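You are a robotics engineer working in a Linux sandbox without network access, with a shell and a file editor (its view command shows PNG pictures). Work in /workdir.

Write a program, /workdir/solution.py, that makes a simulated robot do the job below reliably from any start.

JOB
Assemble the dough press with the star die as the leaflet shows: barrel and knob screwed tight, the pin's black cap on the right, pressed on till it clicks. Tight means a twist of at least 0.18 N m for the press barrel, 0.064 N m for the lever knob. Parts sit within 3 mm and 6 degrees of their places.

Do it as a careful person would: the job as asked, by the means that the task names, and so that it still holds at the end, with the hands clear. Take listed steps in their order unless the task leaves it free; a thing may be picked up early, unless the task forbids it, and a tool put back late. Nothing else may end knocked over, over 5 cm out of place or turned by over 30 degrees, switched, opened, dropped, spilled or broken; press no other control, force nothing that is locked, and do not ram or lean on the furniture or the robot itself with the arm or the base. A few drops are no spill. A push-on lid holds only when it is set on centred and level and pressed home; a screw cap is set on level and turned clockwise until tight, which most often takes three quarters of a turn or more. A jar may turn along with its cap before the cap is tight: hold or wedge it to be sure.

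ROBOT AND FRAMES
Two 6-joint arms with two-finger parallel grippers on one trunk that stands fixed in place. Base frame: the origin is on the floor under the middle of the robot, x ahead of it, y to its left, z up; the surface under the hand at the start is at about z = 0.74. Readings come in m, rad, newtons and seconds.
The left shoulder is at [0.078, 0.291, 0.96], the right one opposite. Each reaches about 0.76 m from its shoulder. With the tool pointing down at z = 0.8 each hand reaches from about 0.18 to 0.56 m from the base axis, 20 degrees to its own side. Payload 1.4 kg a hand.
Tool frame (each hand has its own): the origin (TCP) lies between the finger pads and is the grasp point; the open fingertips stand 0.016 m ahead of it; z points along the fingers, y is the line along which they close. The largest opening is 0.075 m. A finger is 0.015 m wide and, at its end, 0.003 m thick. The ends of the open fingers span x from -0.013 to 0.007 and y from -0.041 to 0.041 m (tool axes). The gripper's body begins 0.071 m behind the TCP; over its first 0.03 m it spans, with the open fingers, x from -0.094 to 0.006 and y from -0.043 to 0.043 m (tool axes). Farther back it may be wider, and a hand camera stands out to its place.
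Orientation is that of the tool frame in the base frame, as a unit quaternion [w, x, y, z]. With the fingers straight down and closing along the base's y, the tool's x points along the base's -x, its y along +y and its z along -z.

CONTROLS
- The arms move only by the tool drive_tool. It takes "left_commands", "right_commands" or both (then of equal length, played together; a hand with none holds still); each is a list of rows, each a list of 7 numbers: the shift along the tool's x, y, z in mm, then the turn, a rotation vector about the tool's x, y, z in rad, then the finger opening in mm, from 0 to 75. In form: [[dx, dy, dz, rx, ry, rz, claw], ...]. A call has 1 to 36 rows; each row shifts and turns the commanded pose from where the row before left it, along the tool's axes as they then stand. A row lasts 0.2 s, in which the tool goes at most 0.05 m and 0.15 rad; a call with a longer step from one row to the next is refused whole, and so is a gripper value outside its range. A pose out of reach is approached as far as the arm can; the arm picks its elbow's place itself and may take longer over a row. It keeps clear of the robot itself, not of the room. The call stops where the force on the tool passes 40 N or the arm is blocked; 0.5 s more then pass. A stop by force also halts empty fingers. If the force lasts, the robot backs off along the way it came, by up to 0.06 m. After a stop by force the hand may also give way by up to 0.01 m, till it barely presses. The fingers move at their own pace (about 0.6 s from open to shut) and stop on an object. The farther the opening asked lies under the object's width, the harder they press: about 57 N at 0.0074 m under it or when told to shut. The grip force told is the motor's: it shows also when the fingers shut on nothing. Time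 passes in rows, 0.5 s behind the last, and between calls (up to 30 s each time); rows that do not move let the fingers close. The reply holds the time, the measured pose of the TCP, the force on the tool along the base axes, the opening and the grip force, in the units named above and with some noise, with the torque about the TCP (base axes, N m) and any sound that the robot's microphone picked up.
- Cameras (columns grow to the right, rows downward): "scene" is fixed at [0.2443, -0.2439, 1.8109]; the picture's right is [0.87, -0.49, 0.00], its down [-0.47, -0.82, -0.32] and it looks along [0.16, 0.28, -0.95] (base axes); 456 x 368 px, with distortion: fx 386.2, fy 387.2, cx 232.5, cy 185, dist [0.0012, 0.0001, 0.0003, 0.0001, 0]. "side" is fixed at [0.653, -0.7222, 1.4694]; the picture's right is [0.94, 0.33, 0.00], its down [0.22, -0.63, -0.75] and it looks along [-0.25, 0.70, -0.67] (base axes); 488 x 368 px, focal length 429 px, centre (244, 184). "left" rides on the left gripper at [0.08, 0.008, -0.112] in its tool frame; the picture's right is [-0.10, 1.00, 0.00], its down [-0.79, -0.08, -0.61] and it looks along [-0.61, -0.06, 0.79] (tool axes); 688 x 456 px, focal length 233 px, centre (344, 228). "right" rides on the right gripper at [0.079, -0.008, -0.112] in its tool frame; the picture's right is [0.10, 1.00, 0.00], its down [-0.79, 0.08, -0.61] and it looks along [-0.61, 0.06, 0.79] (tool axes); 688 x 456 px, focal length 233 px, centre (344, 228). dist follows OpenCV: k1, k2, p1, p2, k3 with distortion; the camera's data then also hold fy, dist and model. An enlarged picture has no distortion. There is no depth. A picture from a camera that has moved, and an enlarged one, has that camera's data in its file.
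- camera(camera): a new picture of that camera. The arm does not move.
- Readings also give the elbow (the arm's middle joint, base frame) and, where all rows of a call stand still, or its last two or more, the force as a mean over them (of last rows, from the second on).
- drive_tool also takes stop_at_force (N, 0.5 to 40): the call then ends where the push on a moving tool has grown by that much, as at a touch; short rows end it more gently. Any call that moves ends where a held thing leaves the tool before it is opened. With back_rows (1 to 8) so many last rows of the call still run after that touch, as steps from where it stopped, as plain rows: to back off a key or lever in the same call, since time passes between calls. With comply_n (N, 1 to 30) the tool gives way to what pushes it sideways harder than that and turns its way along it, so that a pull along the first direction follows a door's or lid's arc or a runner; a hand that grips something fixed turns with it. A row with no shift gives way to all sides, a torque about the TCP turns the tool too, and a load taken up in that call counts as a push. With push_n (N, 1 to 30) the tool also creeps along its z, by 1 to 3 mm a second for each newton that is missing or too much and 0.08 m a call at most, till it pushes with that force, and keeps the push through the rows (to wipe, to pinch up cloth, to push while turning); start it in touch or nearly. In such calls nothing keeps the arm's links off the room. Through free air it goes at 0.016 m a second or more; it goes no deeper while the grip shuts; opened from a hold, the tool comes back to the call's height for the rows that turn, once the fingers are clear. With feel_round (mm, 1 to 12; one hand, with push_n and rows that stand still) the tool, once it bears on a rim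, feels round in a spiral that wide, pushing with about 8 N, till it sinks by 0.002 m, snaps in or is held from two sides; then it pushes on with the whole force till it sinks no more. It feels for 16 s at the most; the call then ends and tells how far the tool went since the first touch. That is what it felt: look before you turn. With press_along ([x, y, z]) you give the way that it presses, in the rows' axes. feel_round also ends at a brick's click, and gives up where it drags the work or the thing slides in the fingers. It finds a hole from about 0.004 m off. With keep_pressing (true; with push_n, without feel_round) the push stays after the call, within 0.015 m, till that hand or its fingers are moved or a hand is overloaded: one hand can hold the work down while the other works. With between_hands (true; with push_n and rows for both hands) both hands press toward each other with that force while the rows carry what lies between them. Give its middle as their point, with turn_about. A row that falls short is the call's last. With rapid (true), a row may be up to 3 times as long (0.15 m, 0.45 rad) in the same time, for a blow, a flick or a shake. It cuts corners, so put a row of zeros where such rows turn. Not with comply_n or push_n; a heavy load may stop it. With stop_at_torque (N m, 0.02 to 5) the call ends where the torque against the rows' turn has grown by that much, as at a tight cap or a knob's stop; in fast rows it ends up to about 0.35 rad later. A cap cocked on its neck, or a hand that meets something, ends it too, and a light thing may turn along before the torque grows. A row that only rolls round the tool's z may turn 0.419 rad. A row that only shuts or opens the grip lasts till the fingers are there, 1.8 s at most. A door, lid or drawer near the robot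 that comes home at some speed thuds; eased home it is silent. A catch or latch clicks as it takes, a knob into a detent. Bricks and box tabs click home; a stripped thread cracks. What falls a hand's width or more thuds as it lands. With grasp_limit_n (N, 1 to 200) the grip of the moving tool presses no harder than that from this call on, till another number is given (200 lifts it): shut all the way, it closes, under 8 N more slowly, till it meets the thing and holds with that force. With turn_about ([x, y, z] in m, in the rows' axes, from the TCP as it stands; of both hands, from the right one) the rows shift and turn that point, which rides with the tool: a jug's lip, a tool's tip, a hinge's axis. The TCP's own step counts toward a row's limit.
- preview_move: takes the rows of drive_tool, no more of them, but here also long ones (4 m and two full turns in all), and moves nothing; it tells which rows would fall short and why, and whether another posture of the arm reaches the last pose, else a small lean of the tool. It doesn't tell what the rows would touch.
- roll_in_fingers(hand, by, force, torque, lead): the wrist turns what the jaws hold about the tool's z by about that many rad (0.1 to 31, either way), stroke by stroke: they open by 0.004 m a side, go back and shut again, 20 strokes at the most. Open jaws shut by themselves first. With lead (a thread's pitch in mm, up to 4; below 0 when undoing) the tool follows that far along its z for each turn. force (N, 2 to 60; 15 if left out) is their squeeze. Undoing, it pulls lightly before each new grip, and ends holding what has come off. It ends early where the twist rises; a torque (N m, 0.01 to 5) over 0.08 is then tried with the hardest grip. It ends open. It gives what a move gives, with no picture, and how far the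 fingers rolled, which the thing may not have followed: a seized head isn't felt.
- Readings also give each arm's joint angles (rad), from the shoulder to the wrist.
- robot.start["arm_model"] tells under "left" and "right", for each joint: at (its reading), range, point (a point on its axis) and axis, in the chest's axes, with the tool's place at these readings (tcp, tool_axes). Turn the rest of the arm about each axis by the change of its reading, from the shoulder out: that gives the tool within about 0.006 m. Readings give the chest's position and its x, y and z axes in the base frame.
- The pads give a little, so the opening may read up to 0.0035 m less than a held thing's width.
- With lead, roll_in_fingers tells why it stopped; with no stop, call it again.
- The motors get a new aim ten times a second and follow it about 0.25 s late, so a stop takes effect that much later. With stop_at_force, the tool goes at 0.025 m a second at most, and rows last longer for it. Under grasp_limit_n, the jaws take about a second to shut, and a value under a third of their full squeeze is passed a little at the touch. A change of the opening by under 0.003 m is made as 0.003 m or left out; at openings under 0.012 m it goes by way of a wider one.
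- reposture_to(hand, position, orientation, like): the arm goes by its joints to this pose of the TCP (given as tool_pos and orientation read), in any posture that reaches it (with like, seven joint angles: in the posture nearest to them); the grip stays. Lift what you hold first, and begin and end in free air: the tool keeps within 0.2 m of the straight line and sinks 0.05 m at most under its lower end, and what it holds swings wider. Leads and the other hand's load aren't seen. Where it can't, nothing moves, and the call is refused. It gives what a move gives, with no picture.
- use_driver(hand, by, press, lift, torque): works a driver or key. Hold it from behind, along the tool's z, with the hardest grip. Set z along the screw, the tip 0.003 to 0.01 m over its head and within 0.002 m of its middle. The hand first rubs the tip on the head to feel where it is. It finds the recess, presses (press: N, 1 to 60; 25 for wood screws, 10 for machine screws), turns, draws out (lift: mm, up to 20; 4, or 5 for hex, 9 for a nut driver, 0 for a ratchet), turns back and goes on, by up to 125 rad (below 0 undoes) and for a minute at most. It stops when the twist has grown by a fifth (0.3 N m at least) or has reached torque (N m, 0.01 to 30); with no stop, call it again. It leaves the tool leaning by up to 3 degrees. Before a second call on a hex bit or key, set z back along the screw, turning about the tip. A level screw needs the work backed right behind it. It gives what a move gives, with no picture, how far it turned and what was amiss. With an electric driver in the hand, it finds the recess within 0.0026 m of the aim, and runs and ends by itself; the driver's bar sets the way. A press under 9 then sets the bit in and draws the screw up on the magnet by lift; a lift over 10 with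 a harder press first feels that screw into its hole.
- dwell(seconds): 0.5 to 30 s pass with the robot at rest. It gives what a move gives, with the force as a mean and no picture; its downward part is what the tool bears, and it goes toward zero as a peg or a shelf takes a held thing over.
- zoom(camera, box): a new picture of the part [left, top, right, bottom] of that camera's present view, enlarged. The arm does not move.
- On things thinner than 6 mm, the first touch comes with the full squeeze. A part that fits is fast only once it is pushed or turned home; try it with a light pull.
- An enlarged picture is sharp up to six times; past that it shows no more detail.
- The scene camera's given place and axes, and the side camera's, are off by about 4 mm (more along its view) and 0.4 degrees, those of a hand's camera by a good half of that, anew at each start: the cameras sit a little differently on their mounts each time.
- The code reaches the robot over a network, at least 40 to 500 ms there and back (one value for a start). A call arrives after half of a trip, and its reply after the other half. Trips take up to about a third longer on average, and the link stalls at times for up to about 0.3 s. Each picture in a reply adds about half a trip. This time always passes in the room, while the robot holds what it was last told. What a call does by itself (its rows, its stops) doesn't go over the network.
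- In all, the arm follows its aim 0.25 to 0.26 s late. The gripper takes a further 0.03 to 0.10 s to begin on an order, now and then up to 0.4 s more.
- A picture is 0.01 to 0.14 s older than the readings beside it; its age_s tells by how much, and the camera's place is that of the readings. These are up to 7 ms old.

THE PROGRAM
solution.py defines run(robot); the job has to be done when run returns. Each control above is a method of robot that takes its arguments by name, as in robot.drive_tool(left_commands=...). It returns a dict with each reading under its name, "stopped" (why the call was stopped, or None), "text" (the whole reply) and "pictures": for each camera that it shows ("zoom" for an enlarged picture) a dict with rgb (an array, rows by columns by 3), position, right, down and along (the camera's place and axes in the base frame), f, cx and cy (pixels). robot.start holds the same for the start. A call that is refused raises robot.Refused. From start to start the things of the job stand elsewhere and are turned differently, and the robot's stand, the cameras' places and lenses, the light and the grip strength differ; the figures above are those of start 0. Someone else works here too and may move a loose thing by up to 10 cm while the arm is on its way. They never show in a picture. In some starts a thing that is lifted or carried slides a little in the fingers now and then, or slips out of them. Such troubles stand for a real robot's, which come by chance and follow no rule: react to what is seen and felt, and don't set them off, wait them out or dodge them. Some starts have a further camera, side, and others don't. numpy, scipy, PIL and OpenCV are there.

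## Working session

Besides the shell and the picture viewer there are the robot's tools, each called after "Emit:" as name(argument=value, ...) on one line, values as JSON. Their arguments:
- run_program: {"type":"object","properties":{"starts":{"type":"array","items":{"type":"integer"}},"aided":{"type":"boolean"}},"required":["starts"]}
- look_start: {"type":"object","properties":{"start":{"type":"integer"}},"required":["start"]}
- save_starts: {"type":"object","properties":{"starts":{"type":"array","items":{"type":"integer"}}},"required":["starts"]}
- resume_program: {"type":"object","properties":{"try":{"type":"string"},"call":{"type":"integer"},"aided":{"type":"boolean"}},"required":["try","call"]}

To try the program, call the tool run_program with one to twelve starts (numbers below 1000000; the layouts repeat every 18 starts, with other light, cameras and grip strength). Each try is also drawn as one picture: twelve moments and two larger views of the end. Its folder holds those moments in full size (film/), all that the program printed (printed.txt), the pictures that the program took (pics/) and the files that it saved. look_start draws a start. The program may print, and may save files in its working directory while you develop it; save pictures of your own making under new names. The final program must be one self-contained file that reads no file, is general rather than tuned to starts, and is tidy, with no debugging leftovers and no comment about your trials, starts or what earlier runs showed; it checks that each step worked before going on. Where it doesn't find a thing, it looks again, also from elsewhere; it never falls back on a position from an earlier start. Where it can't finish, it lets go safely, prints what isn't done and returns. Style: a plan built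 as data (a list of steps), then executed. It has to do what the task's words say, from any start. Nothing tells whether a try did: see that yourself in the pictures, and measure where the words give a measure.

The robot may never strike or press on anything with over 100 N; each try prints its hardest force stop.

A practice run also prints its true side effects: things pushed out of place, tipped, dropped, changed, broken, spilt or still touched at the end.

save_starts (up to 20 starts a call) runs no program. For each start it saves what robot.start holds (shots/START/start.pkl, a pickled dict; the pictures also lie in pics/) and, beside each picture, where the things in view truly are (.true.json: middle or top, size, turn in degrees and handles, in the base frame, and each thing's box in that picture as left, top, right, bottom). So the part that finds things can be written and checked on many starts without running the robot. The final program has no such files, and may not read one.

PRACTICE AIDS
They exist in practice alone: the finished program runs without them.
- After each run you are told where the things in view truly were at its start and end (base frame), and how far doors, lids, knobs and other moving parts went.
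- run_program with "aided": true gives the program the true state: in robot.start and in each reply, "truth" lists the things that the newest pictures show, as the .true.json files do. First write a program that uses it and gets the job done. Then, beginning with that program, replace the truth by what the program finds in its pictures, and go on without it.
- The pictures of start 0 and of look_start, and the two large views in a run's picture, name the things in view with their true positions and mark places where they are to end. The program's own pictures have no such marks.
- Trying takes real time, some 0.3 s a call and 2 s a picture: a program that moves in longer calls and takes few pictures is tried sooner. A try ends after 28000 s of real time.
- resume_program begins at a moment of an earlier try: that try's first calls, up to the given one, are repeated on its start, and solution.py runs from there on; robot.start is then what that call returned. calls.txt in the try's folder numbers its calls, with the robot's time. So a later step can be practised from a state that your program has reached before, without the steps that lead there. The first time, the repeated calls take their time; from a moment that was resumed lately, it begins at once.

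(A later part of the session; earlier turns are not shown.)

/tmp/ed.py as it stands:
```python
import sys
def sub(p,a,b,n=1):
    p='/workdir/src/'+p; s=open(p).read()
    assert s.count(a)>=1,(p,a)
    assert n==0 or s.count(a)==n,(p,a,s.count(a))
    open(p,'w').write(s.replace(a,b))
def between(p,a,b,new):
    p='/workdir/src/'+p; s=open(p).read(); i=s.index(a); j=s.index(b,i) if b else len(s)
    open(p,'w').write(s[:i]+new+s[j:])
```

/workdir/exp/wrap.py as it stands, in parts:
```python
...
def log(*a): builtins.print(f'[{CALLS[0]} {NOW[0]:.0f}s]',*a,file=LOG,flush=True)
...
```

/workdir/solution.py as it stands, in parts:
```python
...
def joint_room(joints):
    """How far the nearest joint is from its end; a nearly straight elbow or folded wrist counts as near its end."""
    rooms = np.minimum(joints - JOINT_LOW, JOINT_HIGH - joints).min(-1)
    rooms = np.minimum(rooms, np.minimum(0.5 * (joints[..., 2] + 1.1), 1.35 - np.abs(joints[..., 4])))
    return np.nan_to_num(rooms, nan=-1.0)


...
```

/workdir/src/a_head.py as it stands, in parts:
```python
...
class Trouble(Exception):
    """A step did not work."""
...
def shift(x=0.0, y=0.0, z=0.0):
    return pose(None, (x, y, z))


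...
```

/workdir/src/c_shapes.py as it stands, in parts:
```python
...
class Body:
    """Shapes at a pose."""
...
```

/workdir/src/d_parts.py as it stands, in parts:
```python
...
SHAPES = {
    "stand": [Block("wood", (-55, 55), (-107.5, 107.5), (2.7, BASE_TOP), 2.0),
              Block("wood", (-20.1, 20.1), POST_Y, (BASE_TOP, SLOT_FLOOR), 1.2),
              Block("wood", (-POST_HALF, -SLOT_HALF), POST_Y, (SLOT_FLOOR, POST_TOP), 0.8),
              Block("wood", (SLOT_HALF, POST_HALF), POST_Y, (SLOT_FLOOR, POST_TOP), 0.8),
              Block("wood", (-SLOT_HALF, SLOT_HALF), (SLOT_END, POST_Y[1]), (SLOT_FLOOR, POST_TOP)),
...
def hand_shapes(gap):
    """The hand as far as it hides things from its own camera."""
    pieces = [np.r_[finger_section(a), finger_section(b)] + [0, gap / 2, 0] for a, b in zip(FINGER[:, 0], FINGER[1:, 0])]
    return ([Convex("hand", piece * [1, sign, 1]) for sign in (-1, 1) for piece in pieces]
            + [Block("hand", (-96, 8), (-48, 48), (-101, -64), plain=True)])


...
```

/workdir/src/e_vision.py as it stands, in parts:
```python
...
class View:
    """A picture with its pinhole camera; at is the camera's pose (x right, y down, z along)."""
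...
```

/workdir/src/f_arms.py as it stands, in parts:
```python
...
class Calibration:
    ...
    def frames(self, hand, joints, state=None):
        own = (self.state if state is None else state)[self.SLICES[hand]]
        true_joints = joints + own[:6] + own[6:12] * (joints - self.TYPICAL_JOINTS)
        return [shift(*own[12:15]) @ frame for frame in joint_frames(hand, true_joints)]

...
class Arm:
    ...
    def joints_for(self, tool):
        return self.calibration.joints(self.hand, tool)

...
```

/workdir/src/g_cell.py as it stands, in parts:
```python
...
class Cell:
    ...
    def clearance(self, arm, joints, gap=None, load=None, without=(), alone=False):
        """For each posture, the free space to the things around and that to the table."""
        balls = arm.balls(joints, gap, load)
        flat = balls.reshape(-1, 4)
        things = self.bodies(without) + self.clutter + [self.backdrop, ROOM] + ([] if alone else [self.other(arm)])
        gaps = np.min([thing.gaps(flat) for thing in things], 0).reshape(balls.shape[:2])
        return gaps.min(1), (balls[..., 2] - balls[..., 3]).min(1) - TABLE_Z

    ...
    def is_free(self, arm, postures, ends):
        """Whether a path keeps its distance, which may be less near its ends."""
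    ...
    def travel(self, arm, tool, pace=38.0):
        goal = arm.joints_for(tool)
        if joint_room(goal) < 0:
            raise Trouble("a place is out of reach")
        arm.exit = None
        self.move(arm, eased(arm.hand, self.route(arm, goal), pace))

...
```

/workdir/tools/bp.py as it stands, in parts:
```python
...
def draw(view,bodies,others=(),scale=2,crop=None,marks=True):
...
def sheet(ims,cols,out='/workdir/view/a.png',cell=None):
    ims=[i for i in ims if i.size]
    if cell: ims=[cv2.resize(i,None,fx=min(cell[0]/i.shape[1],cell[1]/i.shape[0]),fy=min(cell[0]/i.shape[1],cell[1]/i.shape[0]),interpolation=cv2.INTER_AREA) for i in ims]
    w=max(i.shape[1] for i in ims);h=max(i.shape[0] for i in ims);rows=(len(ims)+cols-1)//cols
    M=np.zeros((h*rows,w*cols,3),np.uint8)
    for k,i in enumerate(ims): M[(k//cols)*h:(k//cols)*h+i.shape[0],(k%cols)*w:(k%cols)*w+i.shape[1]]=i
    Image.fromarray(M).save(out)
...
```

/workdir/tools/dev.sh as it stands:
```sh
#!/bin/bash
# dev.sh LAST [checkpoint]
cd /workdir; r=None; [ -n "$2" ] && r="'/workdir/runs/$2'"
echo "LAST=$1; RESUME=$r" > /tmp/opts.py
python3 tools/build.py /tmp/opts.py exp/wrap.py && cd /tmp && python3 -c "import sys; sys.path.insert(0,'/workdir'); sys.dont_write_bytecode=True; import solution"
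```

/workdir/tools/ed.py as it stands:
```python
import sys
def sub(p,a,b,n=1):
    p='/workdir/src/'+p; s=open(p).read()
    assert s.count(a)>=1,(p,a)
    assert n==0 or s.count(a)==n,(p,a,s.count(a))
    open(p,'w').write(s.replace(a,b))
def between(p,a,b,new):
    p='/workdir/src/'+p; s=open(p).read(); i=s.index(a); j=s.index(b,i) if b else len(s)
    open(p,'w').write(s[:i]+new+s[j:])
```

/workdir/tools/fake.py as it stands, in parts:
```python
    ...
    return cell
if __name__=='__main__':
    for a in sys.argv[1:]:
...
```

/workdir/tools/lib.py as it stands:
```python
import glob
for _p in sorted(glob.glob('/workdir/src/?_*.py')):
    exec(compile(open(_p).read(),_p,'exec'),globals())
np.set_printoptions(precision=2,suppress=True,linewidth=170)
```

```bash
cd /workdir/tools; python3 - <<'EOF'
from ed import *
between('g_cell.py','    def route(self','    def travel(','''    def retreats(self, arm, posture, count):
        """Random postures that lie back along the fingers and up from a given one."""
        tool = self.calibration.frames(arm.hand, posture)[-1]
        return arm.joints_for(np.array([shift(z=up) @ tool @ shift(z=-back) for up, back in self.random.uniform(0, 90, (count, 2))]))

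    def route(self, arm, goal):
        """Postures to pass through on a free way to a goal posture."""
        start = arm.joints
        ends = np.minimum(*self.clearance(arm, np.array([start, goal]), load=arm.load))
        if self.is_free(arm, np.array([start, goal]), ends):
            return np.array([start, goal])
        for count, size, retreat in ((1, 0.12, 0), (2, 0.12, 0), (0, 0, 1), (1, 0.3, 0), (1, 0.2, 1), (2, 0.25, 0), (2, 0.4, 1)):
            shares = np.sort(self.random.uniform(-0.1, 1.1, (150, count, 1)), 1).clip(0, 1)
            vias = start + shares * (goal - start) + size * (self.random.normal(size=(150, count, 6)) - [0, 0.8, 0, 0.6, 0, 0])
            if retreat:
                vias = np.concatenate([self.retreats(arm, start, 150)[:, None], vias, self.retreats(arm, goal, 150)[:, None]], 1)
            routes = sorted((np.r_[[start], via, [goal]] for via in vias if joint_room(via).min() > 0.05),
                            key=lambda postures: np.linalg.norm(np.diff(postures, axis=0) * [2, 2, 1.5, 1, 1, 0.7], axis=1).sum())
            for postures in routes[:70]:
                if (np.minimum(*self.clearance(arm, postures[1:-1], load=arm.load)).min() > 14
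                        and self.is_free(arm, postures, ends)):
                    return postures
        raise Trouble(f"no free way for the {arm.hand} arm")

''')
EOF
export OMP_NUM_THREADS=1 OPENBLAS_NUM_THREADS=1; python3 fake.py -q 17 4; ./dev.sh 99
```

```text
LAYOUT 17 cpu 17s move 511s stand [ 470.  100. -105.] carries 1 rests 2

LAYOUT 4 cpu 19s move 519s stand [503.68 141.11 -93.38] carries 0 rests 3
```

Emit:
run_program(starts=[7,0,2,5], aided=true)

```text
start 7: the program ran to its end; ended at 1082 s after 733 calls; force stops 0; side effects: none; picture: runs/030_start7/film.png
truly, at the start (base frame, m): press stand middle [0.496, 0.088, 0.837], turned -88.0 degrees; catch dish middle [0.326, 0.316, 0.751], turned -92.0 degrees; star die middle [0.31, -0.022, 0.747], turned 122.0 degrees; press piston middle [0.44, -0.127, 0.777], turned 175.0 degrees; press lever middle [0.445, 0.376, 0.756], turned 55.0 degrees; pivot pin middle [0.544, 0.265, 0.78], turned 51.0 degrees; press barrel middle [0.528, -0.046, 0.775], turned 87.0 degrees; pin cap middle [0.443, -0.027, 0.749], turned -164.0 degrees; lever knob middle [0.382, -0.013, 0.757], turned 116.0 degrees; salt dough tub middle [0.358, -0.33, 0.771], turned -78.0 degrees; brown carton left bottom flap middle [0.323, -0.515, 0.748], turned to 0.0 degrees (shut 90.0, open 0.0); brown carton front bottom flap middle [0.319, -0.545, 0.742], turned to 0.0 degrees (shut 90.0, open 0.0); brown carton left wall middle [0.403, -0.515, 0.748], turned to 2.0 degrees (shut 90.0, open 0.0); play colour box middle [0.483, -0.325, 0.765], turned -97.0 degrees; brown carton left top flap middle [0.483, -0.515, 0.748], turned to 0.0 degrees (shut 90.0, open 0.0); pin block middle [0.544, 0.265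, 0.762], turned -129.0 degrees
truly, at the end (base frame, m): press stand middle [0.446, 0.07, 0.837], turned -103.0 degrees; catch dish middle [0.438, 0.071, 0.771], turned -179.0 degrees; star die middle [0.439, 0.072, 0.825], turned 155.0 degrees; press piston middle [0.439, 0.073, 0.87], turned 179.0 degrees; press lever middle [0.452, 0.069, 0.924], turned -103.0 degrees; pivot pin middle [0.522, 0.054, 0.919], turned 167.0 degrees; press barrel middle [0.439, 0.072, 0.85], turned 91.0 degrees; pin cap middle [0.515, 0.023, 0.919], turned 167.0 degrees; lever knob middle [0.384, 0.085, 0.947], turned -170.0 degrees; door lever middle [0.089, 0.572, 1.021], turned to -0.0 degrees (shut 0.0, open 40.0); salt dough tub middle [0.358, -0.33, 0.771], turned -78.0 degrees; brown carton left bottom flap middle [0.323, -0.515, 0.748], turned to 0.0 degrees (shut 90.0, open 0.0); brown carton front bottom flap middle [0.319, -0.545, 0.742], turned to 0.0 degrees (shut 90.0, open 0.0); play colour box middle [0.483, -0.325, 0.765], turned -97.0 degrees; noodle die middle [0.328, -0.1, 0.747], turned 90.0 degrees; brown carton left wall middle [0.403, -0.515, 0.748], turned to 2.0 degrees (shut 90.0, open 0.0)
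truly, parts that move: brown carton left bottom flap turns from 90 (shut) to 0 (open) degrees: 0 at the start, 0 to 0 on the way, 0 at the end; brown carton front bottom flap turns from 90 (shut) to 0 (open) degrees: 0 at the start, 0 to 0 on the way, 0 at the end; brown carton left wall turns from 90 (shut) to 0 (open) degrees: 2 at the start, 2 to 2 on the way, 2 at the end; brown carton left top flap turns from 90 (shut) to 0 (open) degrees: 0 at the start, 0 to 0 on the way, 0 at the end; brown carton front top flap turns from 90 (shut) to 0 (open) degrees: 0 at the start, 0 to 0 on the way, 0 at the end; door lever turns from 0 (shut) to 40 (open) degrees: -0 at the start, -0 to -0 on the way, -0 at the end
[256 359s] trouble with 'put the piston in the barrel': the stand is not where it was
end 733 1082s cpu 47

start 0: the program ran to its end; ended at 1244 s after 758 calls; force stops 0; side effects: none; picture: runs/030_start0/film.png
truly, at the start (base frame, m): press stand middle [0.488, 0.072, 0.837], turned -90.0 degrees; catch dish middle [0.634, 0.193, 0.751], turned 121.0 degrees; star die middle [0.325, -0.003, 0.747], turned 147.0 degrees; press piston middle [0.591, -0.231, 0.777], turned -70.0 degrees; press lever middle [0.308, 0.255, 0.756], turned 178.0 degrees; pivot pin middle [0.418, 0.215, 0.78], turned 63.0 degrees; press barrel middle [0.585, -0.085, 0.766], turned 24.0 degrees; pin cap middle [0.438, -0.214, 0.749], turned -80.0 degrees; lever knob middle [0.456, -0.069, 0.757], turned 126.0 degrees; salt dough tub middle [0.358, -0.38, 0.771], turned -78.0 degrees; pin block middle [0.418, 0.215, 0.762], turned -117.0 degrees; brown carton left bottom flap middle [0.323, -0.565, 0.748], turned to 0.0 degrees (shut 90.0,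 open 0.0); brown carton front bottom flap middle [0.319, -0.595, 0.742], turned to 0.0 degrees (shut 90.0, open 0.0); brown carton left wall middle [0.403, -0.565, 0.748], turned to 2.0 degrees (shut 90.0, open 0.0); play colour box middle [0.483, -0.375, 0.765], turned -97.0 degrees; brown carton middle [0.403, -0.595, 0.742], turned -90.0 degrees
truly, at the end (base frame, m): press stand middle [0.487, 0.072, 0.837], turned -89.0 degrees; catch dish middle [0.479, 0.072, 0.771], turned 142.0 degrees; star die middle [0.48, 0.072, 0.825], turned 162.0 degrees; press piston middle [0.479, 0.072, 0.87], turned -54.0 degrees; press lever middle [0.492, 0.072, 0.924], turned -90.0 degrees; pivot pin middle [0.564, 0.074, 0.919], turned -180.0 degrees; press barrel middle [0.48, 0.072, 0.85], turned 139.0 degrees; pin cap middle [0.565, 0.042, 0.919], turned -178.0 degrees; lever knob middle [0.422, 0.072, 0.947], turned -160.0 degrees; door lever middle [0.089, 0.522, 1.021], turned to -0.0 degrees (shut 0.0, open 40.0); salt dough tub middle [0.358, -0.38, 0.771], turned -78.0 degrees; pin block middle [0.415, 0.217, 0.762], turned -118.0 degrees; noodle die middle [0.328, -0.15, 0.747], turned 90.0 degrees; brown carton left bottom flap middle [0.323, -0.565, 0.748], turned to 0.0 degrees (shut 90.0, open 0.0); play colour box middle [0.483, -0.375, 0.765], turned -97.0 degrees; brown carton front bottom flap middle [0.319, -0.595, 0.742], turned to 0.0 degrees (shut 90.0, open 0.0)
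truly, parts that move: brown carton left bottom flap turns from 90 (shut) to 0 (open) degrees: 0 at the start, 0 to 0 on the way, 0 at the end; brown carton front bottom flap turns from 90 (shut) to 0 (open) degrees: 0 at the start, 0 to 0 on the way, 0 at the end; brown carton left wall turns from 90 (shut) to 0 (open) degrees: 2 at the start, 2 to 2 on the way, 2 at the end; door lever turns from 0 (shut) to 40 (open) degrees: -0 at the start, -0 to -0 on the way, -0 at the end; brown carton left top flap turns from 90 (shut) to 0 (open) degrees: 0 at the start, 0 to 0 on the way, 0 at the end; brown carton front top flap turns from 90 (shut) to 0 (open) degrees: 0 at the start, 0 to 0 on the way, 0 at the end
[278 455s] trouble with 'put the piston in the barrel': the piston is not seen in the fingers
end 758 1244s cpu 42

start 2: the program ran to its end; ended at 1269 s after 660 calls; force stops 0; side effects: none; picture: runs/030_start2/film.png
truly, at the start (base frame, m): press stand middle [0.55, -0.004, 0.837], turned -80.0 degrees; catch dish middle [0.351, 0.069, 0.751], turned 118.0 degrees; star die middle [0.347, -0.071, 0.747], turned -156.0 degrees; press piston middle [0.545, -0.242, 0.777], turned 45.0 degrees; press lever middle [0.465, 0.244, 0.756], turned 18.0 degrees; pivot pin middle [0.601, 0.148, 0.78], turned 118.0 degrees; press barrel middle [0.647, -0.137, 0.766], turned -109.0 degrees; pin cap middle [0.512, -0.161, 0.749], turned 43.0 degrees; lever knob middle [0.427, -0.135, 0.757], turned 18.0 degrees; noodle die middle [0.378, -0.2, 0.747], turned 90.0 degrees; salt dough tub middle [0.408, -0.43, 0.771], turned -78.0 degrees; door lever middle [0.138, 0.472, 1.021], turned to -0.0 degrees (shut 0.0, open 40.0); pin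 block middle [0.601, 0.148, 0.762], turned -62.0 degrees; play colour box middle [0.533, -0.425, 0.765], turned -97.0 degrees
truly, at the end (base frame, m): press stand middle [0.5, 0.02, 0.837], turned -110.0 degrees; catch dish middle [0.492, 0.024, 0.771], turned 122.0 degrees; star die middle [0.493, 0.023, 0.825], turned -130.0 degrees; press piston middle [0.493, 0.024, 0.87], turned 85.0 degrees; press lever middle [0.505, 0.018, 0.924], turned -109.0 degrees; pivot pin middle [0.414, 0.283, 0.748], turned 75.0 degrees; press barrel middle [0.493, 0.023, 0.85], turned 126.0 degrees; pin cap middle [0.512, -0.161, 0.749], turned 43.0 degrees; lever knob middle [0.427, -0.135, 0.757], turned 18.0 degrees; door lever middle [0.138, 0.472, 1.021], turned to -0.0 degrees (shut 0.0, open 40.0); salt dough tub middle [0.408, -0.43, 0.771], turned -78.0 degrees; noodle die middle [0.378, -0.2, 0.747], turned 90.0 degrees; door middle [-0.15, 0.472, 0.999], turned to 0.0 degrees (shut 0.0, open 100.0); play colour box middle [0.533, -0.425, 0.765], turned -97.0 degrees; brown carton left bottom flap middle [0.373, -0.615, 0.748], turned to 0.0 degrees (shut 90.0, open 0.0); brown carton front bottom flap middle [0.369, -0.645, 0.742], turned to 0.0 degrees (shut 90.0, open 0.0)
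truly, parts that move: door lever turns from 0 (shut) to 40 (open) degrees: -0 at the start, -0 to -0 on the way, -0 at the end; door turns from 0 (shut) to 100 (open) degrees: 0 at the start, 0 to 0 on the way, 0 at the end; brown carton left bottom flap turns from 90 (shut) to 0 (open) degrees: 0 at the start, 0 to 0 on the way, 0 at the end; brown carton front bottom flap turns from 90 (shut) to 0 (open) degrees: 0 at the start, 0 to 0 on the way, 0 at the end; brown carton left wall turns from 90 (shut) to 0 (open) degrees: 2 at the start, 2 to 2 on the way, 2 at the end; brown carton left top flap turns from 90 (shut) to 0 (open) degrees: 0 at the start, 0 to 0 on the way, 0 at the end
[376 727s] trouble with 'push the pin in from the left': the pin is not where it was
[387 748s] trouble with 'push the pin in from the left': the pin is not where it was
[443 852s] trouble with 'push the pin in from the left': the pin is not seen in the fingers
[498 954s] trouble with 'push the pin in from the left': the pin is not seen in the fingers
[548 1044s] trouble with 'push the pin in from the left': the pin is not seen in the fingers
[595 1135s] trouble with 'push the pin in from the left': the pin is not seen in the fingers
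[644 1229s] trouble with 'push the pin in from the left': the pin is not seen in the fingers
[660 1269s] not done: push the pin in from the left; press the cap on from the right till it clicks; set the knob on the stud; screw the knob tight; centre the lever; push the pin's head home; see that the dish is still at its stop; take the hands clear
end 660 1269s cpu 52

start 5: the program ran to its end; ended at 704 s after 440 calls; force stops 1, the hardest at 40 N; side effects: none; picture: runs/030_start5/film.png
truly, at the start (base frame, m): press stand middle [0.507, 0.091, 0.837], turned -93.0 degrees; catch dish middle [0.288, 0.168, 0.751], turned 102.0 degrees; star die middle [0.462, -0.161, 0.747], turned 91.0 degrees; press piston middle [0.406, 0.219, 0.777], turned 180.0 degrees; press lever middle [0.346, 0.335, 0.756], turned 97.0 degrees; pivot pin middle [0.515, 0.203, 0.78], turned 117.0 degrees; press barrel middle [0.588, -0.067, 0.766], turned 137.0 degrees; pin cap middle [0.397, -0.178, 0.749], turned -41.0 degrees; lever knob middle [0.466, -0.088, 0.757], turned 25.0 degrees; salt dough tub middle [0.358, -0.38, 0.771], turned -78.0 degrees; brown carton left bottom flap middle [0.323, -0.565, 0.748], turned to 0.0 degrees (shut 90.0, open 0.0); brown carton front bottom flap middle [0.319, -0.595, 0.742], turned to 0.0 degrees (shut 90.0, open 0.0); brown carton left wall middle [0.403, -0.565, 0.748], turned to 2.0 degrees (shut 90.0, open 0.0); brown carton middle [0.403, -0.595, 0.742], turned -90.0 degrees; play colour box middle [0.483, -0.375, 0.765], turned -97.0 degrees; pin block middle [0.515, 0.203, 0.762], turned -63.0 degrees
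truly, at the end (base frame, m): press stand middle [0.43, 0.082, 0.837], turned -102.0 degrees; catch dish middle [0.419, 0.086, 0.771], turned 127.0 degrees; star die middle [0.423, 0.085, 0.825], turned 123.0 degrees; press piston middle [0.423, 0.085, 0.87], turned 165.0 degrees; press lever middle [0.436, 0.084, 0.924], turned -104.0 degrees; pivot pin middle [0.506, 0.068, 0.919], turned 168.0 degrees; press barrel middle [0.423, 0.084, 0.85], turned 26.0 degrees; pin cap middle [0.5, 0.037, 0.919], turned -12.0 degrees; lever knob middle [0.469, -0.153, 0.757], turned 22.0 degrees; door lever middle [0.088, 0.522, 1.021], turned to -0.0 degrees (shut 0.0, open 40.0); salt dough tub middle [0.358, -0.38, 0.771], turned -78.0 degrees; noodle die middle [0.328, -0.15, 0.747], turned 90.0 degrees; play colour box middle [0.483, -0.375, 0.765], turned -97.0 degrees; brown carton left bottom flap middle [0.323, -0.565, 0.748], turned to 0.0 degrees (shut 90.0, open 0.0); brown carton front bottom flap middle [0.319, -0.595, 0.742], turned to 0.0 degrees (shut 90.0, open 0.0); brown carton left wall middle [0.403, -0.565, 0.748], turned to 2.0 degrees (shut 90.0, open 0.0)
truly, parts that move: brown carton left bottom flap turns from 90 (shut) to 0 (open) degrees: 0 at the start, 0 to 0 on the way, 0 at the end; brown carton front bottom flap turns from 90 (shut) to 0 (open) degrees: 0 at the start, 0 to 0 on the way, 0 at the end; brown carton left wall turns from 90 (shut) to 0 (open) degrees: 2 at the start, 2 to 2 on the way, 2 at the end; brown carton left top flap turns from 90 (shut) to 0 (open) degrees: 0 at the start, 0 to 0 on the way, 0 at the end; door lever turns from 0 (shut) to 40 (open) degrees: -0 at the start, -0 to -0 on the way, -0 at the end
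[119 185s] trouble with 'set the barrel on the neck': the right arm was stopped: stopped in row 5 (right hand): the held thing left the tool; the commanded pose is now the measured one
[424 674s] trouble with 'set the knob on the stud': the knob is not where it was
[427 678s] trouble with 'set the knob on the stud': a place is out of reach
[429 681s] trouble with 'set the knob on the stud': a place is out of reach
[431 684s] trouble with 'set the knob on the stud': a place is out of reach
[433 686s] trouble with 'set the knob on the stud': a place is out of reach
[435 689s] trouble with 'set the knob on the stud': a place is out of reach
[437 692s] trouble with 'set the knob on the stud': a place is out of reach
[440 704s] not done: set the knob on the stud; screw the knob tight; centre the lever; push the pin's head home; see that the dish is still at its stop; take the hands clear
end 440 704s cpu 38
```

```bash
cd /workdir; cat > tools/lg.sh <<'EOF'
#!/bin/bash
# lg.sh run from to [f]   log between calls; with f also good fits
awk -v a=$2 -v b=$3 '{n=substr($1,2)+0; if(n>=a&&n<=b) print}' /workdir/runs/$1/log.txt | if [ -z "$4" ]; then grep -v -E "fit [0-9]+_[a-z_-]+ ok|locate$"; else grep -v "locate$" | sed -E 's/ sd \[[^]]*\]//'; fi | grep -v "PRINT done" | sed -E 's/ +/ /g; s/\[ /[/g; s/ \]/]/g; s/ -> None//' | cut -c1-190
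EOF
chmod +x tools/lg.sh; cat > tools/fv.py <<'EOF'
# fv.py run cols scale fitnumbers/callnumbers(c123)... -> view/a.png
from bp import *
import sys
def load(run,n):
    p=glob.glob(f'/workdir/runs/{run}/fits/{int(n):04d}_*.pkl')[0]; d=pickle.load(open(p,'rb'))
    v=View.__new__(View); v.rgb=pic(run,d['call']).astype(np.float32); v.at,v.f,v.centre,v.table=d['at'],d['f'],d['centre'],d['table']; v.size=np.array(v.rgb.shape[1::-1])
    sh=lambda n: hand_shapes(n[1]) if isinstance(n,tuple) else SHAPES[n[:-1]][-1:] if n.endswith('-') else SHAPES[n]
    d['view']=v; d['others']=[Body(sh(n),at) for n,at in d['others']]; d['shapes']=sh(d['name']); return d
def pic(run,call): return np.array(Image.open(glob.glob(f'/workdir/runs/{run}/pics/{call+1:03d}_*.png')[0]).convert('RGB'))
if __name__=='__main__':
    run=sys.argv[1]; ims=[]; k=float(sys.argv[3])
    for a in sys.argv[4:]:
        if '_' in a: run=a; continue
        if a[0]=='c': im=pic(run,int(a[1:]))
        else: d=load(run,a); im=draw(d['view'],[Body(d['shapes'],d['result'])],d['others'],1)
        im=cv2.resize(im,None,fx=k,fy=k,interpolation=cv2.INTER_AREA); cv2.putText(im,a,(3,14),0,0.5,(255,255,0),1); ims.append(im)
    sheet(ims,int(sys.argv[2]))
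EOF
tools/lg.sh 030_start7 0 999 | grep -v -E "see_threaded|  *stroke " | head -120
```

```text
[0 0s] STEP 0 find the stand and the parts cpu 0
[27 6s] survey .. 
[27 6s] true stand [496. 88. -88.] believed [509.82 84.82 -87.92]
[27 6s] STEP 1 measure the hands against the stand cpu 3
[40 39s] true stand [496. 88. -88.] believed [509.22 84.9 -88.25]
[40 39s] STEP 2 set the stand where both hands reach it cpu 4
[54 66s] carry_stand left .. .. 
[55 66s] true stand [447. 115. -101.] believed [460.27 111.52 -101.08]
[55 66s] STEP 3 slide the dish under the shelf cpu 8
[56 66s] plan_haul dish .. -> <dish left hold 9 mark 0.69 rest None> 
[66 80s] pick <dish left hold 9 mark 0.69 rest None> 
[74 89s] slide left 2.00 off [-0.5 0.8 2.7]
[75 90s] slide left 2.00 off [0.2 1.6 2.7]
[75 90s] bottom left 1.50 -> 1.20 
[80 94s] inspect dish left .. -> (left, [1. -58.9 0.3 -0.1 0. -0.]) 
[85 106s] TRUE-MOVE catch dish 53 mm to [433. 117. 771.] tilt 0
[86 108s] TRUE-MOVE catch dish 7 mm to [440. 116. 771.] tilt 0
[88 110s] nudge dish -> left 
[90 110s] inspect dish left .. -> (left, [1.1 1.3 0.2 0.1 -0.2 -0.]) 
[90 110s] true stand [447. 115. -101.] believed [459.85 111.41 -101.1] dish [0.4 -7.1 31.]
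[90 110s] STEP 4 lay the star die on the neck cpu 10
[91 110s] plan_haul die .. -> <die left hold 5 mark 0.79 rest None> 
[99 122s] pick <die left hold 5 mark 0.79 rest None> 
[106 131s] slide left off [-0.2 2. 4.3]
[107 132s] slide left off [0.4 1.6 4.]
[111 137s] slide left off [0.6 1.6 4.]
[112 138s] slide left off [0.5 1.3 3.7]
[116 143s] slide left off [0. 0.8 3.7]
[117 144s] slide left off [0.2 0.5 3.7]
[121 148s] slide left off [1.8 1.8 4.9]
[122 150s] slide left off [1.5 1.6 4.7]
[126 154s] slide left off [0.2 1.2 2.3]
[126 154s] enter left 6 6 -> [452.2 112.9 818.1 -0.1 -0. -101.] 
[127 156s] slide left 2.00 off [0.6 0.3 5.]
[127 156s] bottom left -> 1.98 
[132 160s] inspect die left .. -> (left, [0.2 0.3 -0.4 0.1 0.1 0.]) 
[132 160s] true stand [447. 115. -101.] believed [460.45 111.27 -101.02] dish [0.4 -7.1 31.] die [0.5 -8. 86.]
[132 160s] STEP 5 set the barrel on the neck cpu 13
[133 160s] plan_haul barrel .. -> <barrel left hold 10 mark 0.71 rest None> 
[141 171s] pick <barrel left hold 10 mark 0.71 rest None> 
[149 180s] slide left off [-0.1 -1.5 -2.1]
[149 180s] enter left 12.20 7.00 -> [453.2 112.8 821.3 -0.2 0.1 -101.] 
[150 182s] slide left 2.00 off [-0.3 0.2 1.6]
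[150 182s] bottom left -> -1.38 
[155 186s] inspect barrel left .. -> (left, [0.3 0.8 5.9 0.6 -0.3 0.]) 
[155 186s] true stand [447. 115. -101.] believed [460.21 111.17 -101.04] die [-0.4 -8.2 86.] barrel [-0.6 -7.3 116.]
[155 186s] STEP 6 screw the barrel tight cpu 15
[155 186s] stroke_plan barrel -> (left, [3.6 -2.1 52.2 -161.1 43.2 43.2], 2.36) 
[217 304s] STOP drive_tool stopped in row 12 (left hand): the torque grew by the amount asked; the commanded pose is now the measured one
[226 314s] STOP drive_tool stopped in row 3 (left hand): the torque grew by the amount asked; the commanded pose is now the measured one
[229 317s] true stand [447. 117. -99.] believed [460.85 111.49 -100.08] die [-0.7 -8.2 86.] barrel [0.1 -7.1 110.]
[229 317s] STEP 7 put the piston in the barrel cpu 18
[230 317s] plan_haul piston .. -> <piston left hold 4 mark 0.74 rest None> 
[241 335s] pick <piston left hold 4 mark 0.74 rest None> 
[250 346s] slide left off [1.6 -0.9 -2.8]
[250 346s] enter left 51 8 -> [453.2 115.6 832.8 0. -0.2 -99.] 
[251 350s] slide left 3.00 off [1.4 0.3 2.5]
[251 350s] bottom left -> -0.52 
[254 359s] TRUE-MOVE press stand 53 mm to [411. 130. 874.] tilt 19
[254 359s] TRUE-MOVE catch dish 72 mm to [386. 139. 814.] tilt 19
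[254 359s] TRUE-MOVE star die 58 mm to [400. 133. 866.] tilt 19
[254 359s] TRUE-MOVE press piston 47 mm to [414. 127. 908.] tilt 19
[254 359s] TRUE-MOVE press barrel 52 mm to [407. 130. 889.] tilt 19
[255 359s] fit 0107_stand BAD sup 0.15 cov 0.57 n 390 f 399 moved [-0.6 -0. 0.2 0.1 0.2 0.2] sd [0.5 0.7 0.6 0.3 0.2 0.3] sight
[256 359s] fit 0108_stand BAD sup 0.16 cov 0.51 n 412 f 384 moved [4. 1.6 0.4 0.1 0.1 2.8] sd [0.4 0.8 0.6 0.3 0.2 0.3] sight
[256 359s] TROUBLE the stand is not where it was see_stand<inspect<drop_in
[256 359s] PRINT trouble with 'put the piston in the barrel': the stand is not where it was
[257 360s] TRUE-MOVE press stand 16 mm to [401. 135. 863.] tilt 16
[257 360s] TRUE-MOVE catch dish 15 mm to [379. 142. 801.] tilt 16
[257 360s] TRUE-MOVE star die 16 mm to [390. 138. 854.] tilt 16
[257 360s] TRUE-MOVE press piston 16 mm to [403. 132. 897.] tilt 16
[257 360s] TRUE-MOVE press barrel 16 mm to [397. 135. 877.] tilt 16
[259 364s] TRUE-MOVE press stand 128 mm to [281. 98. 837.] tilt 0
[259 364s] TRUE-MOVE catch dish 121 mm to [267. 107. 771.] tilt 0
[259 364s] TRUE-MOVE star die 122 mm to [276. 103. 826.] tilt 0
[259 364s] TRUE-MOVE press piston 133 mm to [276. 102. 870.] tilt 0
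[259 364s] TRUE-MOVE press barrel 129 mm to [275. 102. 850.] tilt 0
[265 368s] survey .. 
[277 394s] TRUE-MOVE catch dish 166 mm to [430. 75. 773.] tilt 1
[277 394s] TRUE-MOVE star die 169 mm to [441. 74. 827.] tilt 1
[277 394s] TRUE-MOVE press piston 169 mm to [442. 74. 872.] tilt 1
[277 394s] TRUE-MOVE press barrel 169 mm to [441. 73. 852.] tilt 1
[281 398s] carry_stand right .. .. 
[282 398s] STEP 7 put the piston in the barrel cpu 23
[283 402s] look_from [0. -7.8 130.4] (0.50, -1, 1) -> right 
[285 402s] inspect piston None .. -> (right, [-0.2 -0. 0.2 -0.2 -0.2 0.]) 
[285 402s] true stand [446. 71. -103.] believed [460.03 69.06 -103.33] barrel [0.6 -7. 110.] piston [-0.6 -6.3 130.]
[285 402s] STEP 8 lay the lever in the slot cpu 24
[286 402s] plan_haul lever .. -> <lever left hold 7 mark 0.55 rest [410. 300. 740.]> 
[296 418s] pick <lever left hold 7 mark 0.55 rest [410. 300. 740.]> 
[306 431s] put_down <lever left hold 7 mark 0.55 rest [410. 300. 740.]> 
[307 431s] plan_haul lever .. -> <lever left hold 8 mark 0.75 rest None> 
[317 447s] pick <lever left hold 8 mark 0.75 rest None> 
[327 464s] slide left off [-2. 72.6 -2.6]
[327 464s] enter left 25 9 -> [461. 66.2 908.6 -0.1 -0. -103.7] 
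[328 465s] slide left 3 off [-0.1 71.7 -1.9]
[331 467s] slide left off [-1.1 71.9 1.4]
[332 469s] slide left off [-1.9 71.5 -0.9]
[333 471s] slide left off [0.3 71. -0.6]
[338 474s] inspect lever left .. -> (left, [-0.3 -0.3 0.4 -0.4 0.2 0.2]) 
[338 474s] true stand [446. 71. -103.] believed [459.57 67.6 -103.54] piston [-0.6 -6.3 130.] lever [0.6 6.3 184.]
[338 474s] STEP 9 push the pin in from the left cpu 28
[339 474s] plan_haul pin .. -> <pin left hold 6 mark 0.50 rest None> 
[348 488s] pick <pin left hold 6 mark 0.50 rest None> 
[355 504s] hold_post -> right 
[364 513s] slide left off [-3.2 0.2 1.9]
[367 516s] slide left off [-4.8 2.4 10.3]
[368 520s] wiggle left off [-0.3 -0.8 0.9]
[371 522s] slide left off [-1.1 0.4 -0.1]
[374 525s] slide left off [-1.1 -0.1 -0.5]
[377 528s] slide left off [-0.6 -0.2 -0.4]
[380 530s] slide left off [-0.6 -0.2 0.6]
[382 530s] advance_pin left -> 3.50 
[390 538s] inspect pin left .. -> (left, [0.1 -0.1 3.4 0.1 -1.4 -0.]) 
[390 538s] true stand [446. 71. -103.] believed [458.02 67.56 -104.11] lever [0.6 6.3 184.] pin [-3.7 78.2 179.]
[390 538s] STEP 10 press the cap on from the right till it clicks cpu 31
[391 538s] plan_haul cap .. -> <cap right hold 9 mark 0.63 rest None> 
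[401 550s] pick <cap right hold 9 mark 0.63 rest None> 
[408 564s] touch_pin -> (left, [5.5 0. 16.]) 
[414 569s] slide right off [0. -0.6 0.6]
```

View /workdir/runs/030_start7/film.png

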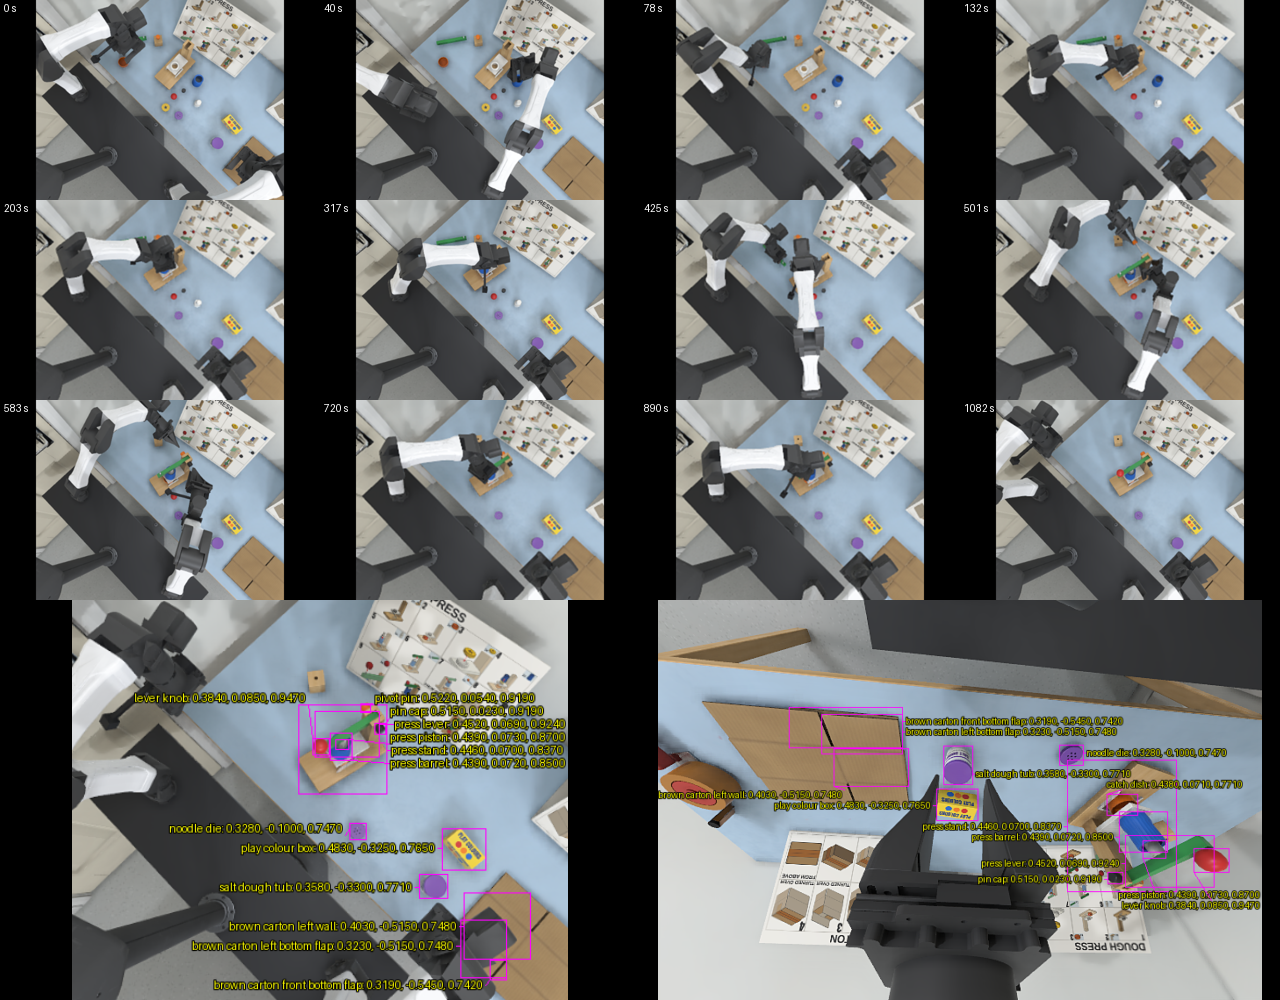

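```bash
cd /workdir; awk '$1>=246 && $1<=260' runs/030_start7/moves.txt | cut -c1-170; cd tools; python3 fv.py 030_start7 2 0.9 c248 c249 c255 c256
```

```text
246 {} left n4 claw 0 pos [434.4 122.7 952.7] F [-0.7 -0.3  0.2] T [ 0.05  0.   -0.02] gap 23.0 grip 26.3
247 {} left n3 claw 0 pos [435.8 123.8 953.8] F [0.8 0.4 0.4] T [-0.03  0.    0.  ] gap 23.0 grip 26.3
250 {} left n10 claw 0 pos [434.4 121.4 936.6] F [-0.6  0.6 -0.2] T [-0.01 -0.03 -0.03] gap 23.0 grip 26.6
251 {} left n17 claw 0 pos [434.9 121.4 895.8] F [-0.3  0.   3.4] T [ 0.07  0.11 -0.01] gap 23.0 grip 25.8
252 {} left n3 claw 0 pos [435.  121.2 896.1] F [-0.2  0.   1.5] T [ 0.02  0.06 -0.03] gap 23.0 grip 26.2
253 {} left n1 claw 36 pos [435.  120.5 896.5] F [ 0.6 -0.7  0.6] T [-0.03  0.1   0.02] gap 31.2 grip 0.0
254 {} left n7 claw 36 pos [414.4 126.8 936.2] F [-0.2  0.6 -6.4] T [-0.06  0.    0.  ] gap 31.2 grip 0.0
257 {} left n3 claw 36 pos [403.3 132.9 924.6] F [-0.4  0.  -4.8] T [-0.06  0.02  0.01] gap 31.2 grip 0.0
258 {} right n3 claw 75 pos [ 213.9 -330.5 1011.3] F [ 0.8 -0.2  0.2] T [ 0.01  0.   -0.02] gap 74.9 grip 0.0
259 {} left n12 claw 36 pos [  98.2  182.  1009.8] F [-0.1 -0.1  1.1] T [-0.03  0.01 -0.01] gap 35.9 grip 0.1
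260 {} right n13 claw 75 pos [  90.4 -162.5 1010.1] F [0.8 0.1 0.9] T [-0.02 -0.02  0.  ] gap 74.9 grip 0.1Traceback (most recent call last):
  File "/workdir/tools/fv.py", line 14, in <module>
    if a[0]=='c': im=pic(run,int(a[1:]))
                     ~~~^^^^^^^^^^^^^^^^
  File "/workdir/tools/fv.py", line 9, in pic
    def pic(run,call): return np.array(Image.open(glob.glob(f'/workdir/runs/{run}/pics/{call+1:03d}_*.png')[0]).convert('RGB'))
                                                  ~~~~~~~~~~~~~~~~~~~~~~~~~~~~~~~~~~~~~~~~~~~~~~~~~~~~~~~~~^^^
IndexError: list index out of range
```

View /workdir/view/a.png

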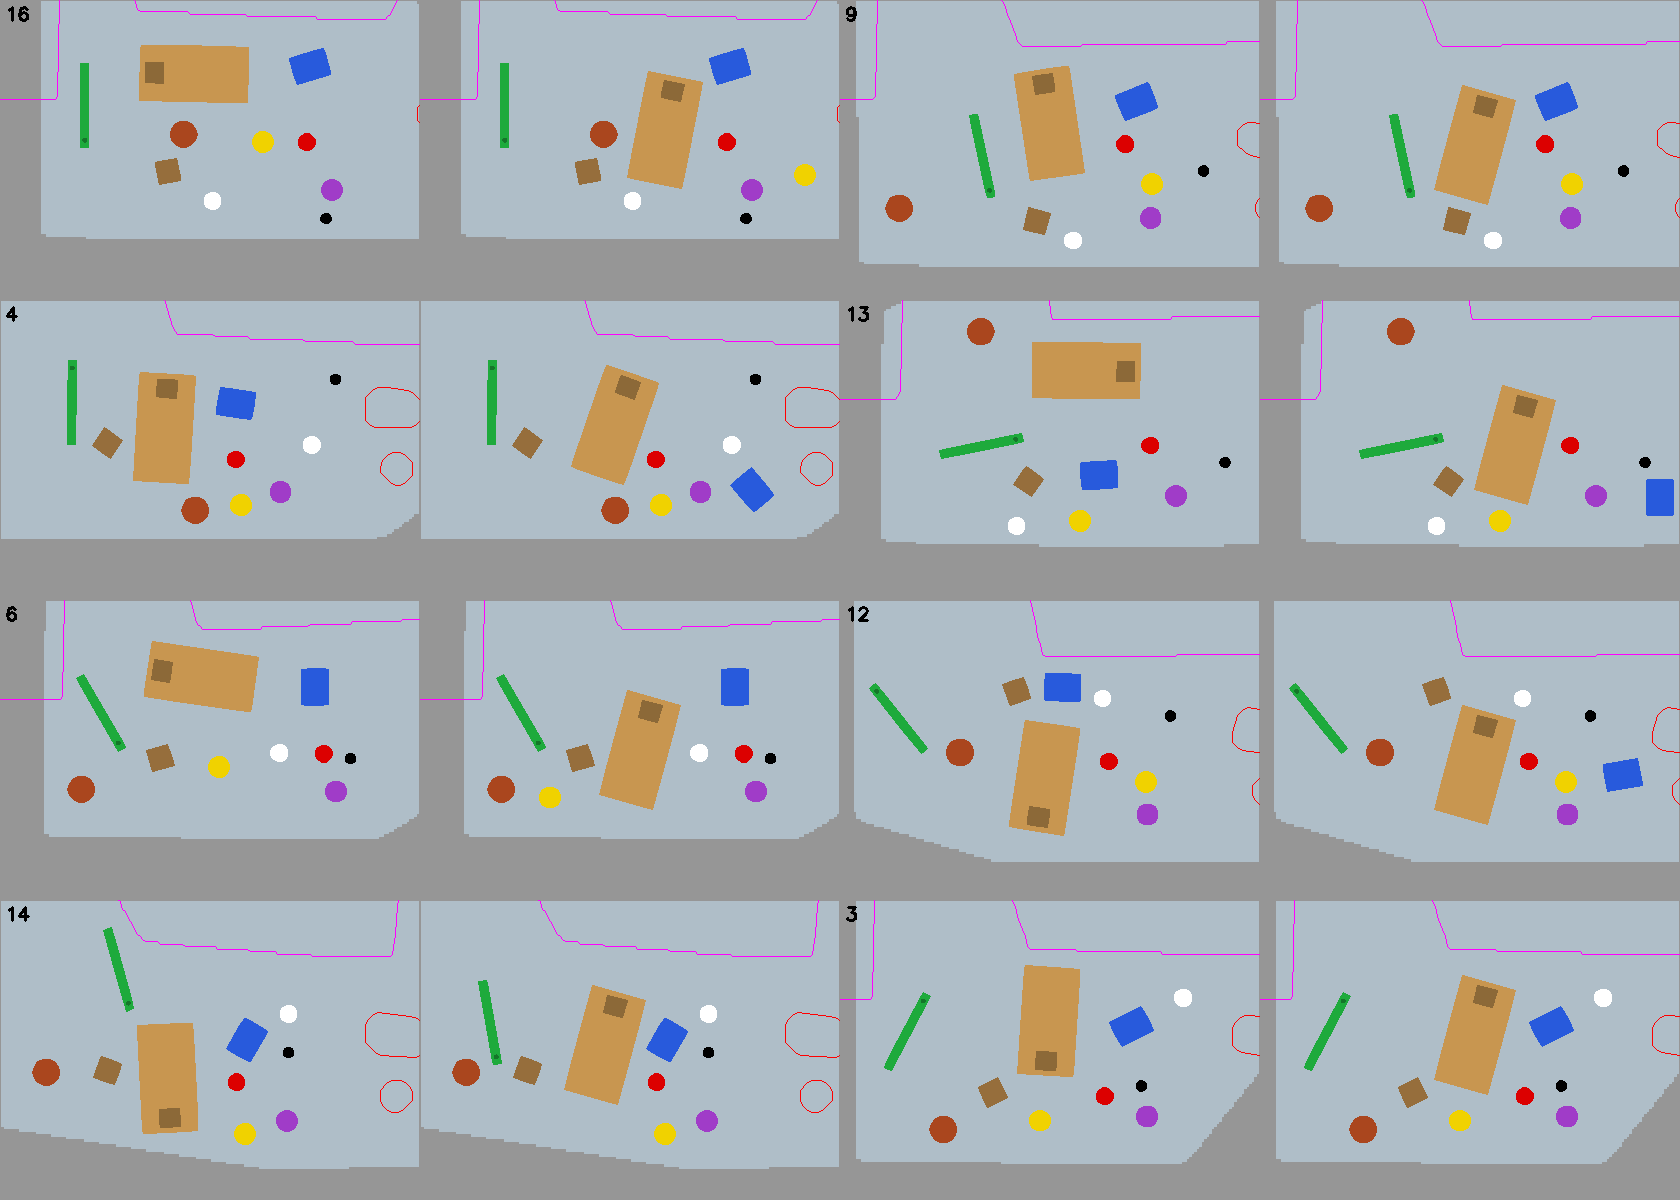

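```bash
cd /workdir; ls runs/030_start7/pics/*.png | wc -l; ls runs/030_start7/pics/*.png | head -8 | xargs -n1 basename | tr '\n' ' '; grep -c -E "zoom|camera" runs/030_start7/calls.txt;  tools/lg.sh 030_start7 414 999 | grep -v -E "see_threaded|  *stroke "; grep -E " stroke |see_thre" runs/030_start7/log.txt | sed -E 's/ +/ /g' | awk '/see_thre/{h=$NF} /stroke left/{printf "%s h=%s T=%s a=%s | ", $1,h,$(NF-2),$NF}'
```

```text
241
000_left.png 000_right.png 000_scene.png 000_side.png 004_scene.png 005_zoom.png 006_zoom.png 007_zoom.png 237
[414 569s] slide right off [0. -0.6 0.6]
[414 569s] enter right 14.20 6 -> [530.7 28.5 918.8 79.7 62.1 -79.6] 
[415 571s] slide right 2.00 off [-0. 0.9 2.5]
[415 571s] bottom right -> -0.53 
[420 578s] text: heard: snap
[424 583s] true stand [446. 71. -103.] believed [460.22 67.61 -104.2] pin [-0.5 77.9 179.] cap [31.2 78. 179.]
[424 583s] STEP 11 set the knob on the stud cpu 32
[425 583s] plan_haul knob .. -> <knob left hold 4 mark 0.69 rest None> 
[434 604s] pick <knob left hold 4 mark 0.69 rest None> 
[449 617s] slide left off [0.8 1.1 1.5]
[449 617s] enter left 6.70 4 -> [399.1 83.3 932. -0.1 0.1 -103.4] 
[450 619s] slide left 2.00 off [-0.5 1.3 6.]
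[451 621s] slide left 2.00 off [-0.8 1.2 5.8]
[451 621s] bottom left -> 2.84 
[462 636s] inspect knob left .. -> (left, [-1.5 0.2 4.4 0.5 -1.7 -0.]) 
[462 636s] true stand [446. 71. -103.] believed [461.5 67.43 -103.32] cap [31.2 78. 179.] knob [-3.8 -63.5 214.]
[462 636s] STEP 12 screw the knob tight cpu 36
[462 636s] stroke_plan knob -> (left, [2.5 -4.4 24.7 -145.6 84. 25.7], 1.83) 
[686 1021s] STOP drive_tool stopped in row 4 (left hand): the torque grew by the amount asked; the commanded pose is now the measured one
[694 1030s] STOP drive_tool stopped in row 3 (left hand): the torque grew by the amount asked; the commanded pose is now the measured one
[697 1034s] true stand [446. 70. -103.] believed [460.01 66.52 -103.45] cap [30.3 77.8 179.] knob [-0.7 -63.8 207.]
[697 1034s] STEP 13 centre the lever cpu 43
[698 1038s] look_from [-0. -28.5 186.8] (-1, -0.50, 1) -> left 
[700 1038s] inspect lever None -> (left, [1.4 0.5 -2.2 1.4 0.2 0.7]) 
[716 1054s] inspect lever left -> (left, [-0.1 -0.5 -0.1 0.1 -0.4 -0.3]) 
[716 1054s] true stand [446. 70. -103.] believed [460.3 67.19 -103.46] cap [30.3 77.8 179.] knob [-0.7 -63.8 207.]
[716 1054s] STEP 14 push the pin's head home cpu 44
[717 1057s] look_from [-10.4 77.8 179.5] (-0.50, -1, 1.20) -> left 
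[719 1057s] inspect pin None -> (left, [-0.4 -0.1 1.2 -0. -1. -0.]) 
[719 1057s] true stand [446. 70. -103.] believed [460.38 67.28 -103.43] cap [30.3 77.8 179.] knob [-0.7 -63.8 207.]
[719 1057s] STEP 15 see that the dish is still at its stop cpu 45
[720 1061s] look_from [1.1 -5.7 30.5] (0.60, -1, 0.70) -> left 
[722 1061s] inspect dish None .. -> (left, [-0.9 -7.7 0.4 0. -0.2 -0.]) 
[728 1073s] TRUE-MOVE catch dish 6 mm to [437. 71. 771.] tilt 0
[730 1076s] nudge dish -> left 
[732 1076s] inspect dish left .. -> (left, [1.6 -0.3 0.1 0.2 0.3 0.]) 
[732 1076s] true stand [446. 70. -103.] believed [458.77 67.17 -103.47] cap [30.3 77.8 179.] knob [-0.7 -63.8 207.]
[732 1076s] STEP 16 take the hands clear cpu 46
[733 1082s] true stand [446. 70. -103.] believed [458.77 67.17 -103.47] cap [30.3 77.8 179.] knob [-0.7 -63.8 207.]
[165 h=5.68) T=-0.02] a=135 | [175 h=4.92) T=] a=135 | [188 h=3.79) T=0.02] a=135 | [200 h=2.61) T=-0.01] a=135 | [210 h=1.54) T=0.01] a=135 | [218 h=0.41) T=-0.18] a=39 | [227 h=0.08) T=0.01] a=1 | [457 h=0.08) T=0.04] a=120 | [473 h=5.84) T=0.02] a=105 | [486 h=5.47) T=0.02] a=105 | [500 h=5.29) T=] a=105 | [511 h=4.45) T=0.04] a=105 | [522 h=4.44) T=-0.01] a=105 | [532 h=4.37) T=0.01] a=105 | [542 h=3.79) T=] a=105 | [552 h=3.53) T=-0.01] a=105 | [562 h=3.01) T=-0.02] a=105 | [573 h=2.71) T=0.02] a=105 | [583 h=2.42) T=-0.03] a=105 | [593 h=2.13) T=-0.02] a=105 | [603 h=1.64) T=-0.05] a=105 | [617 h=0.78) T=] a=105 | [628 h=0.93) T=-0.01] a=105 | [639 h=0.55) T=] a=105 | [653 h=-0.05) T=-0.03] a=105 | [664 h=-0.44) T=-0.02] a=105 | [677 h=-0.80) T=-0.07] a=105 | [687 h=-1.25) T=0.04] a=42 | [695 h=-1.43) T=0.03] a=2 | 
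```

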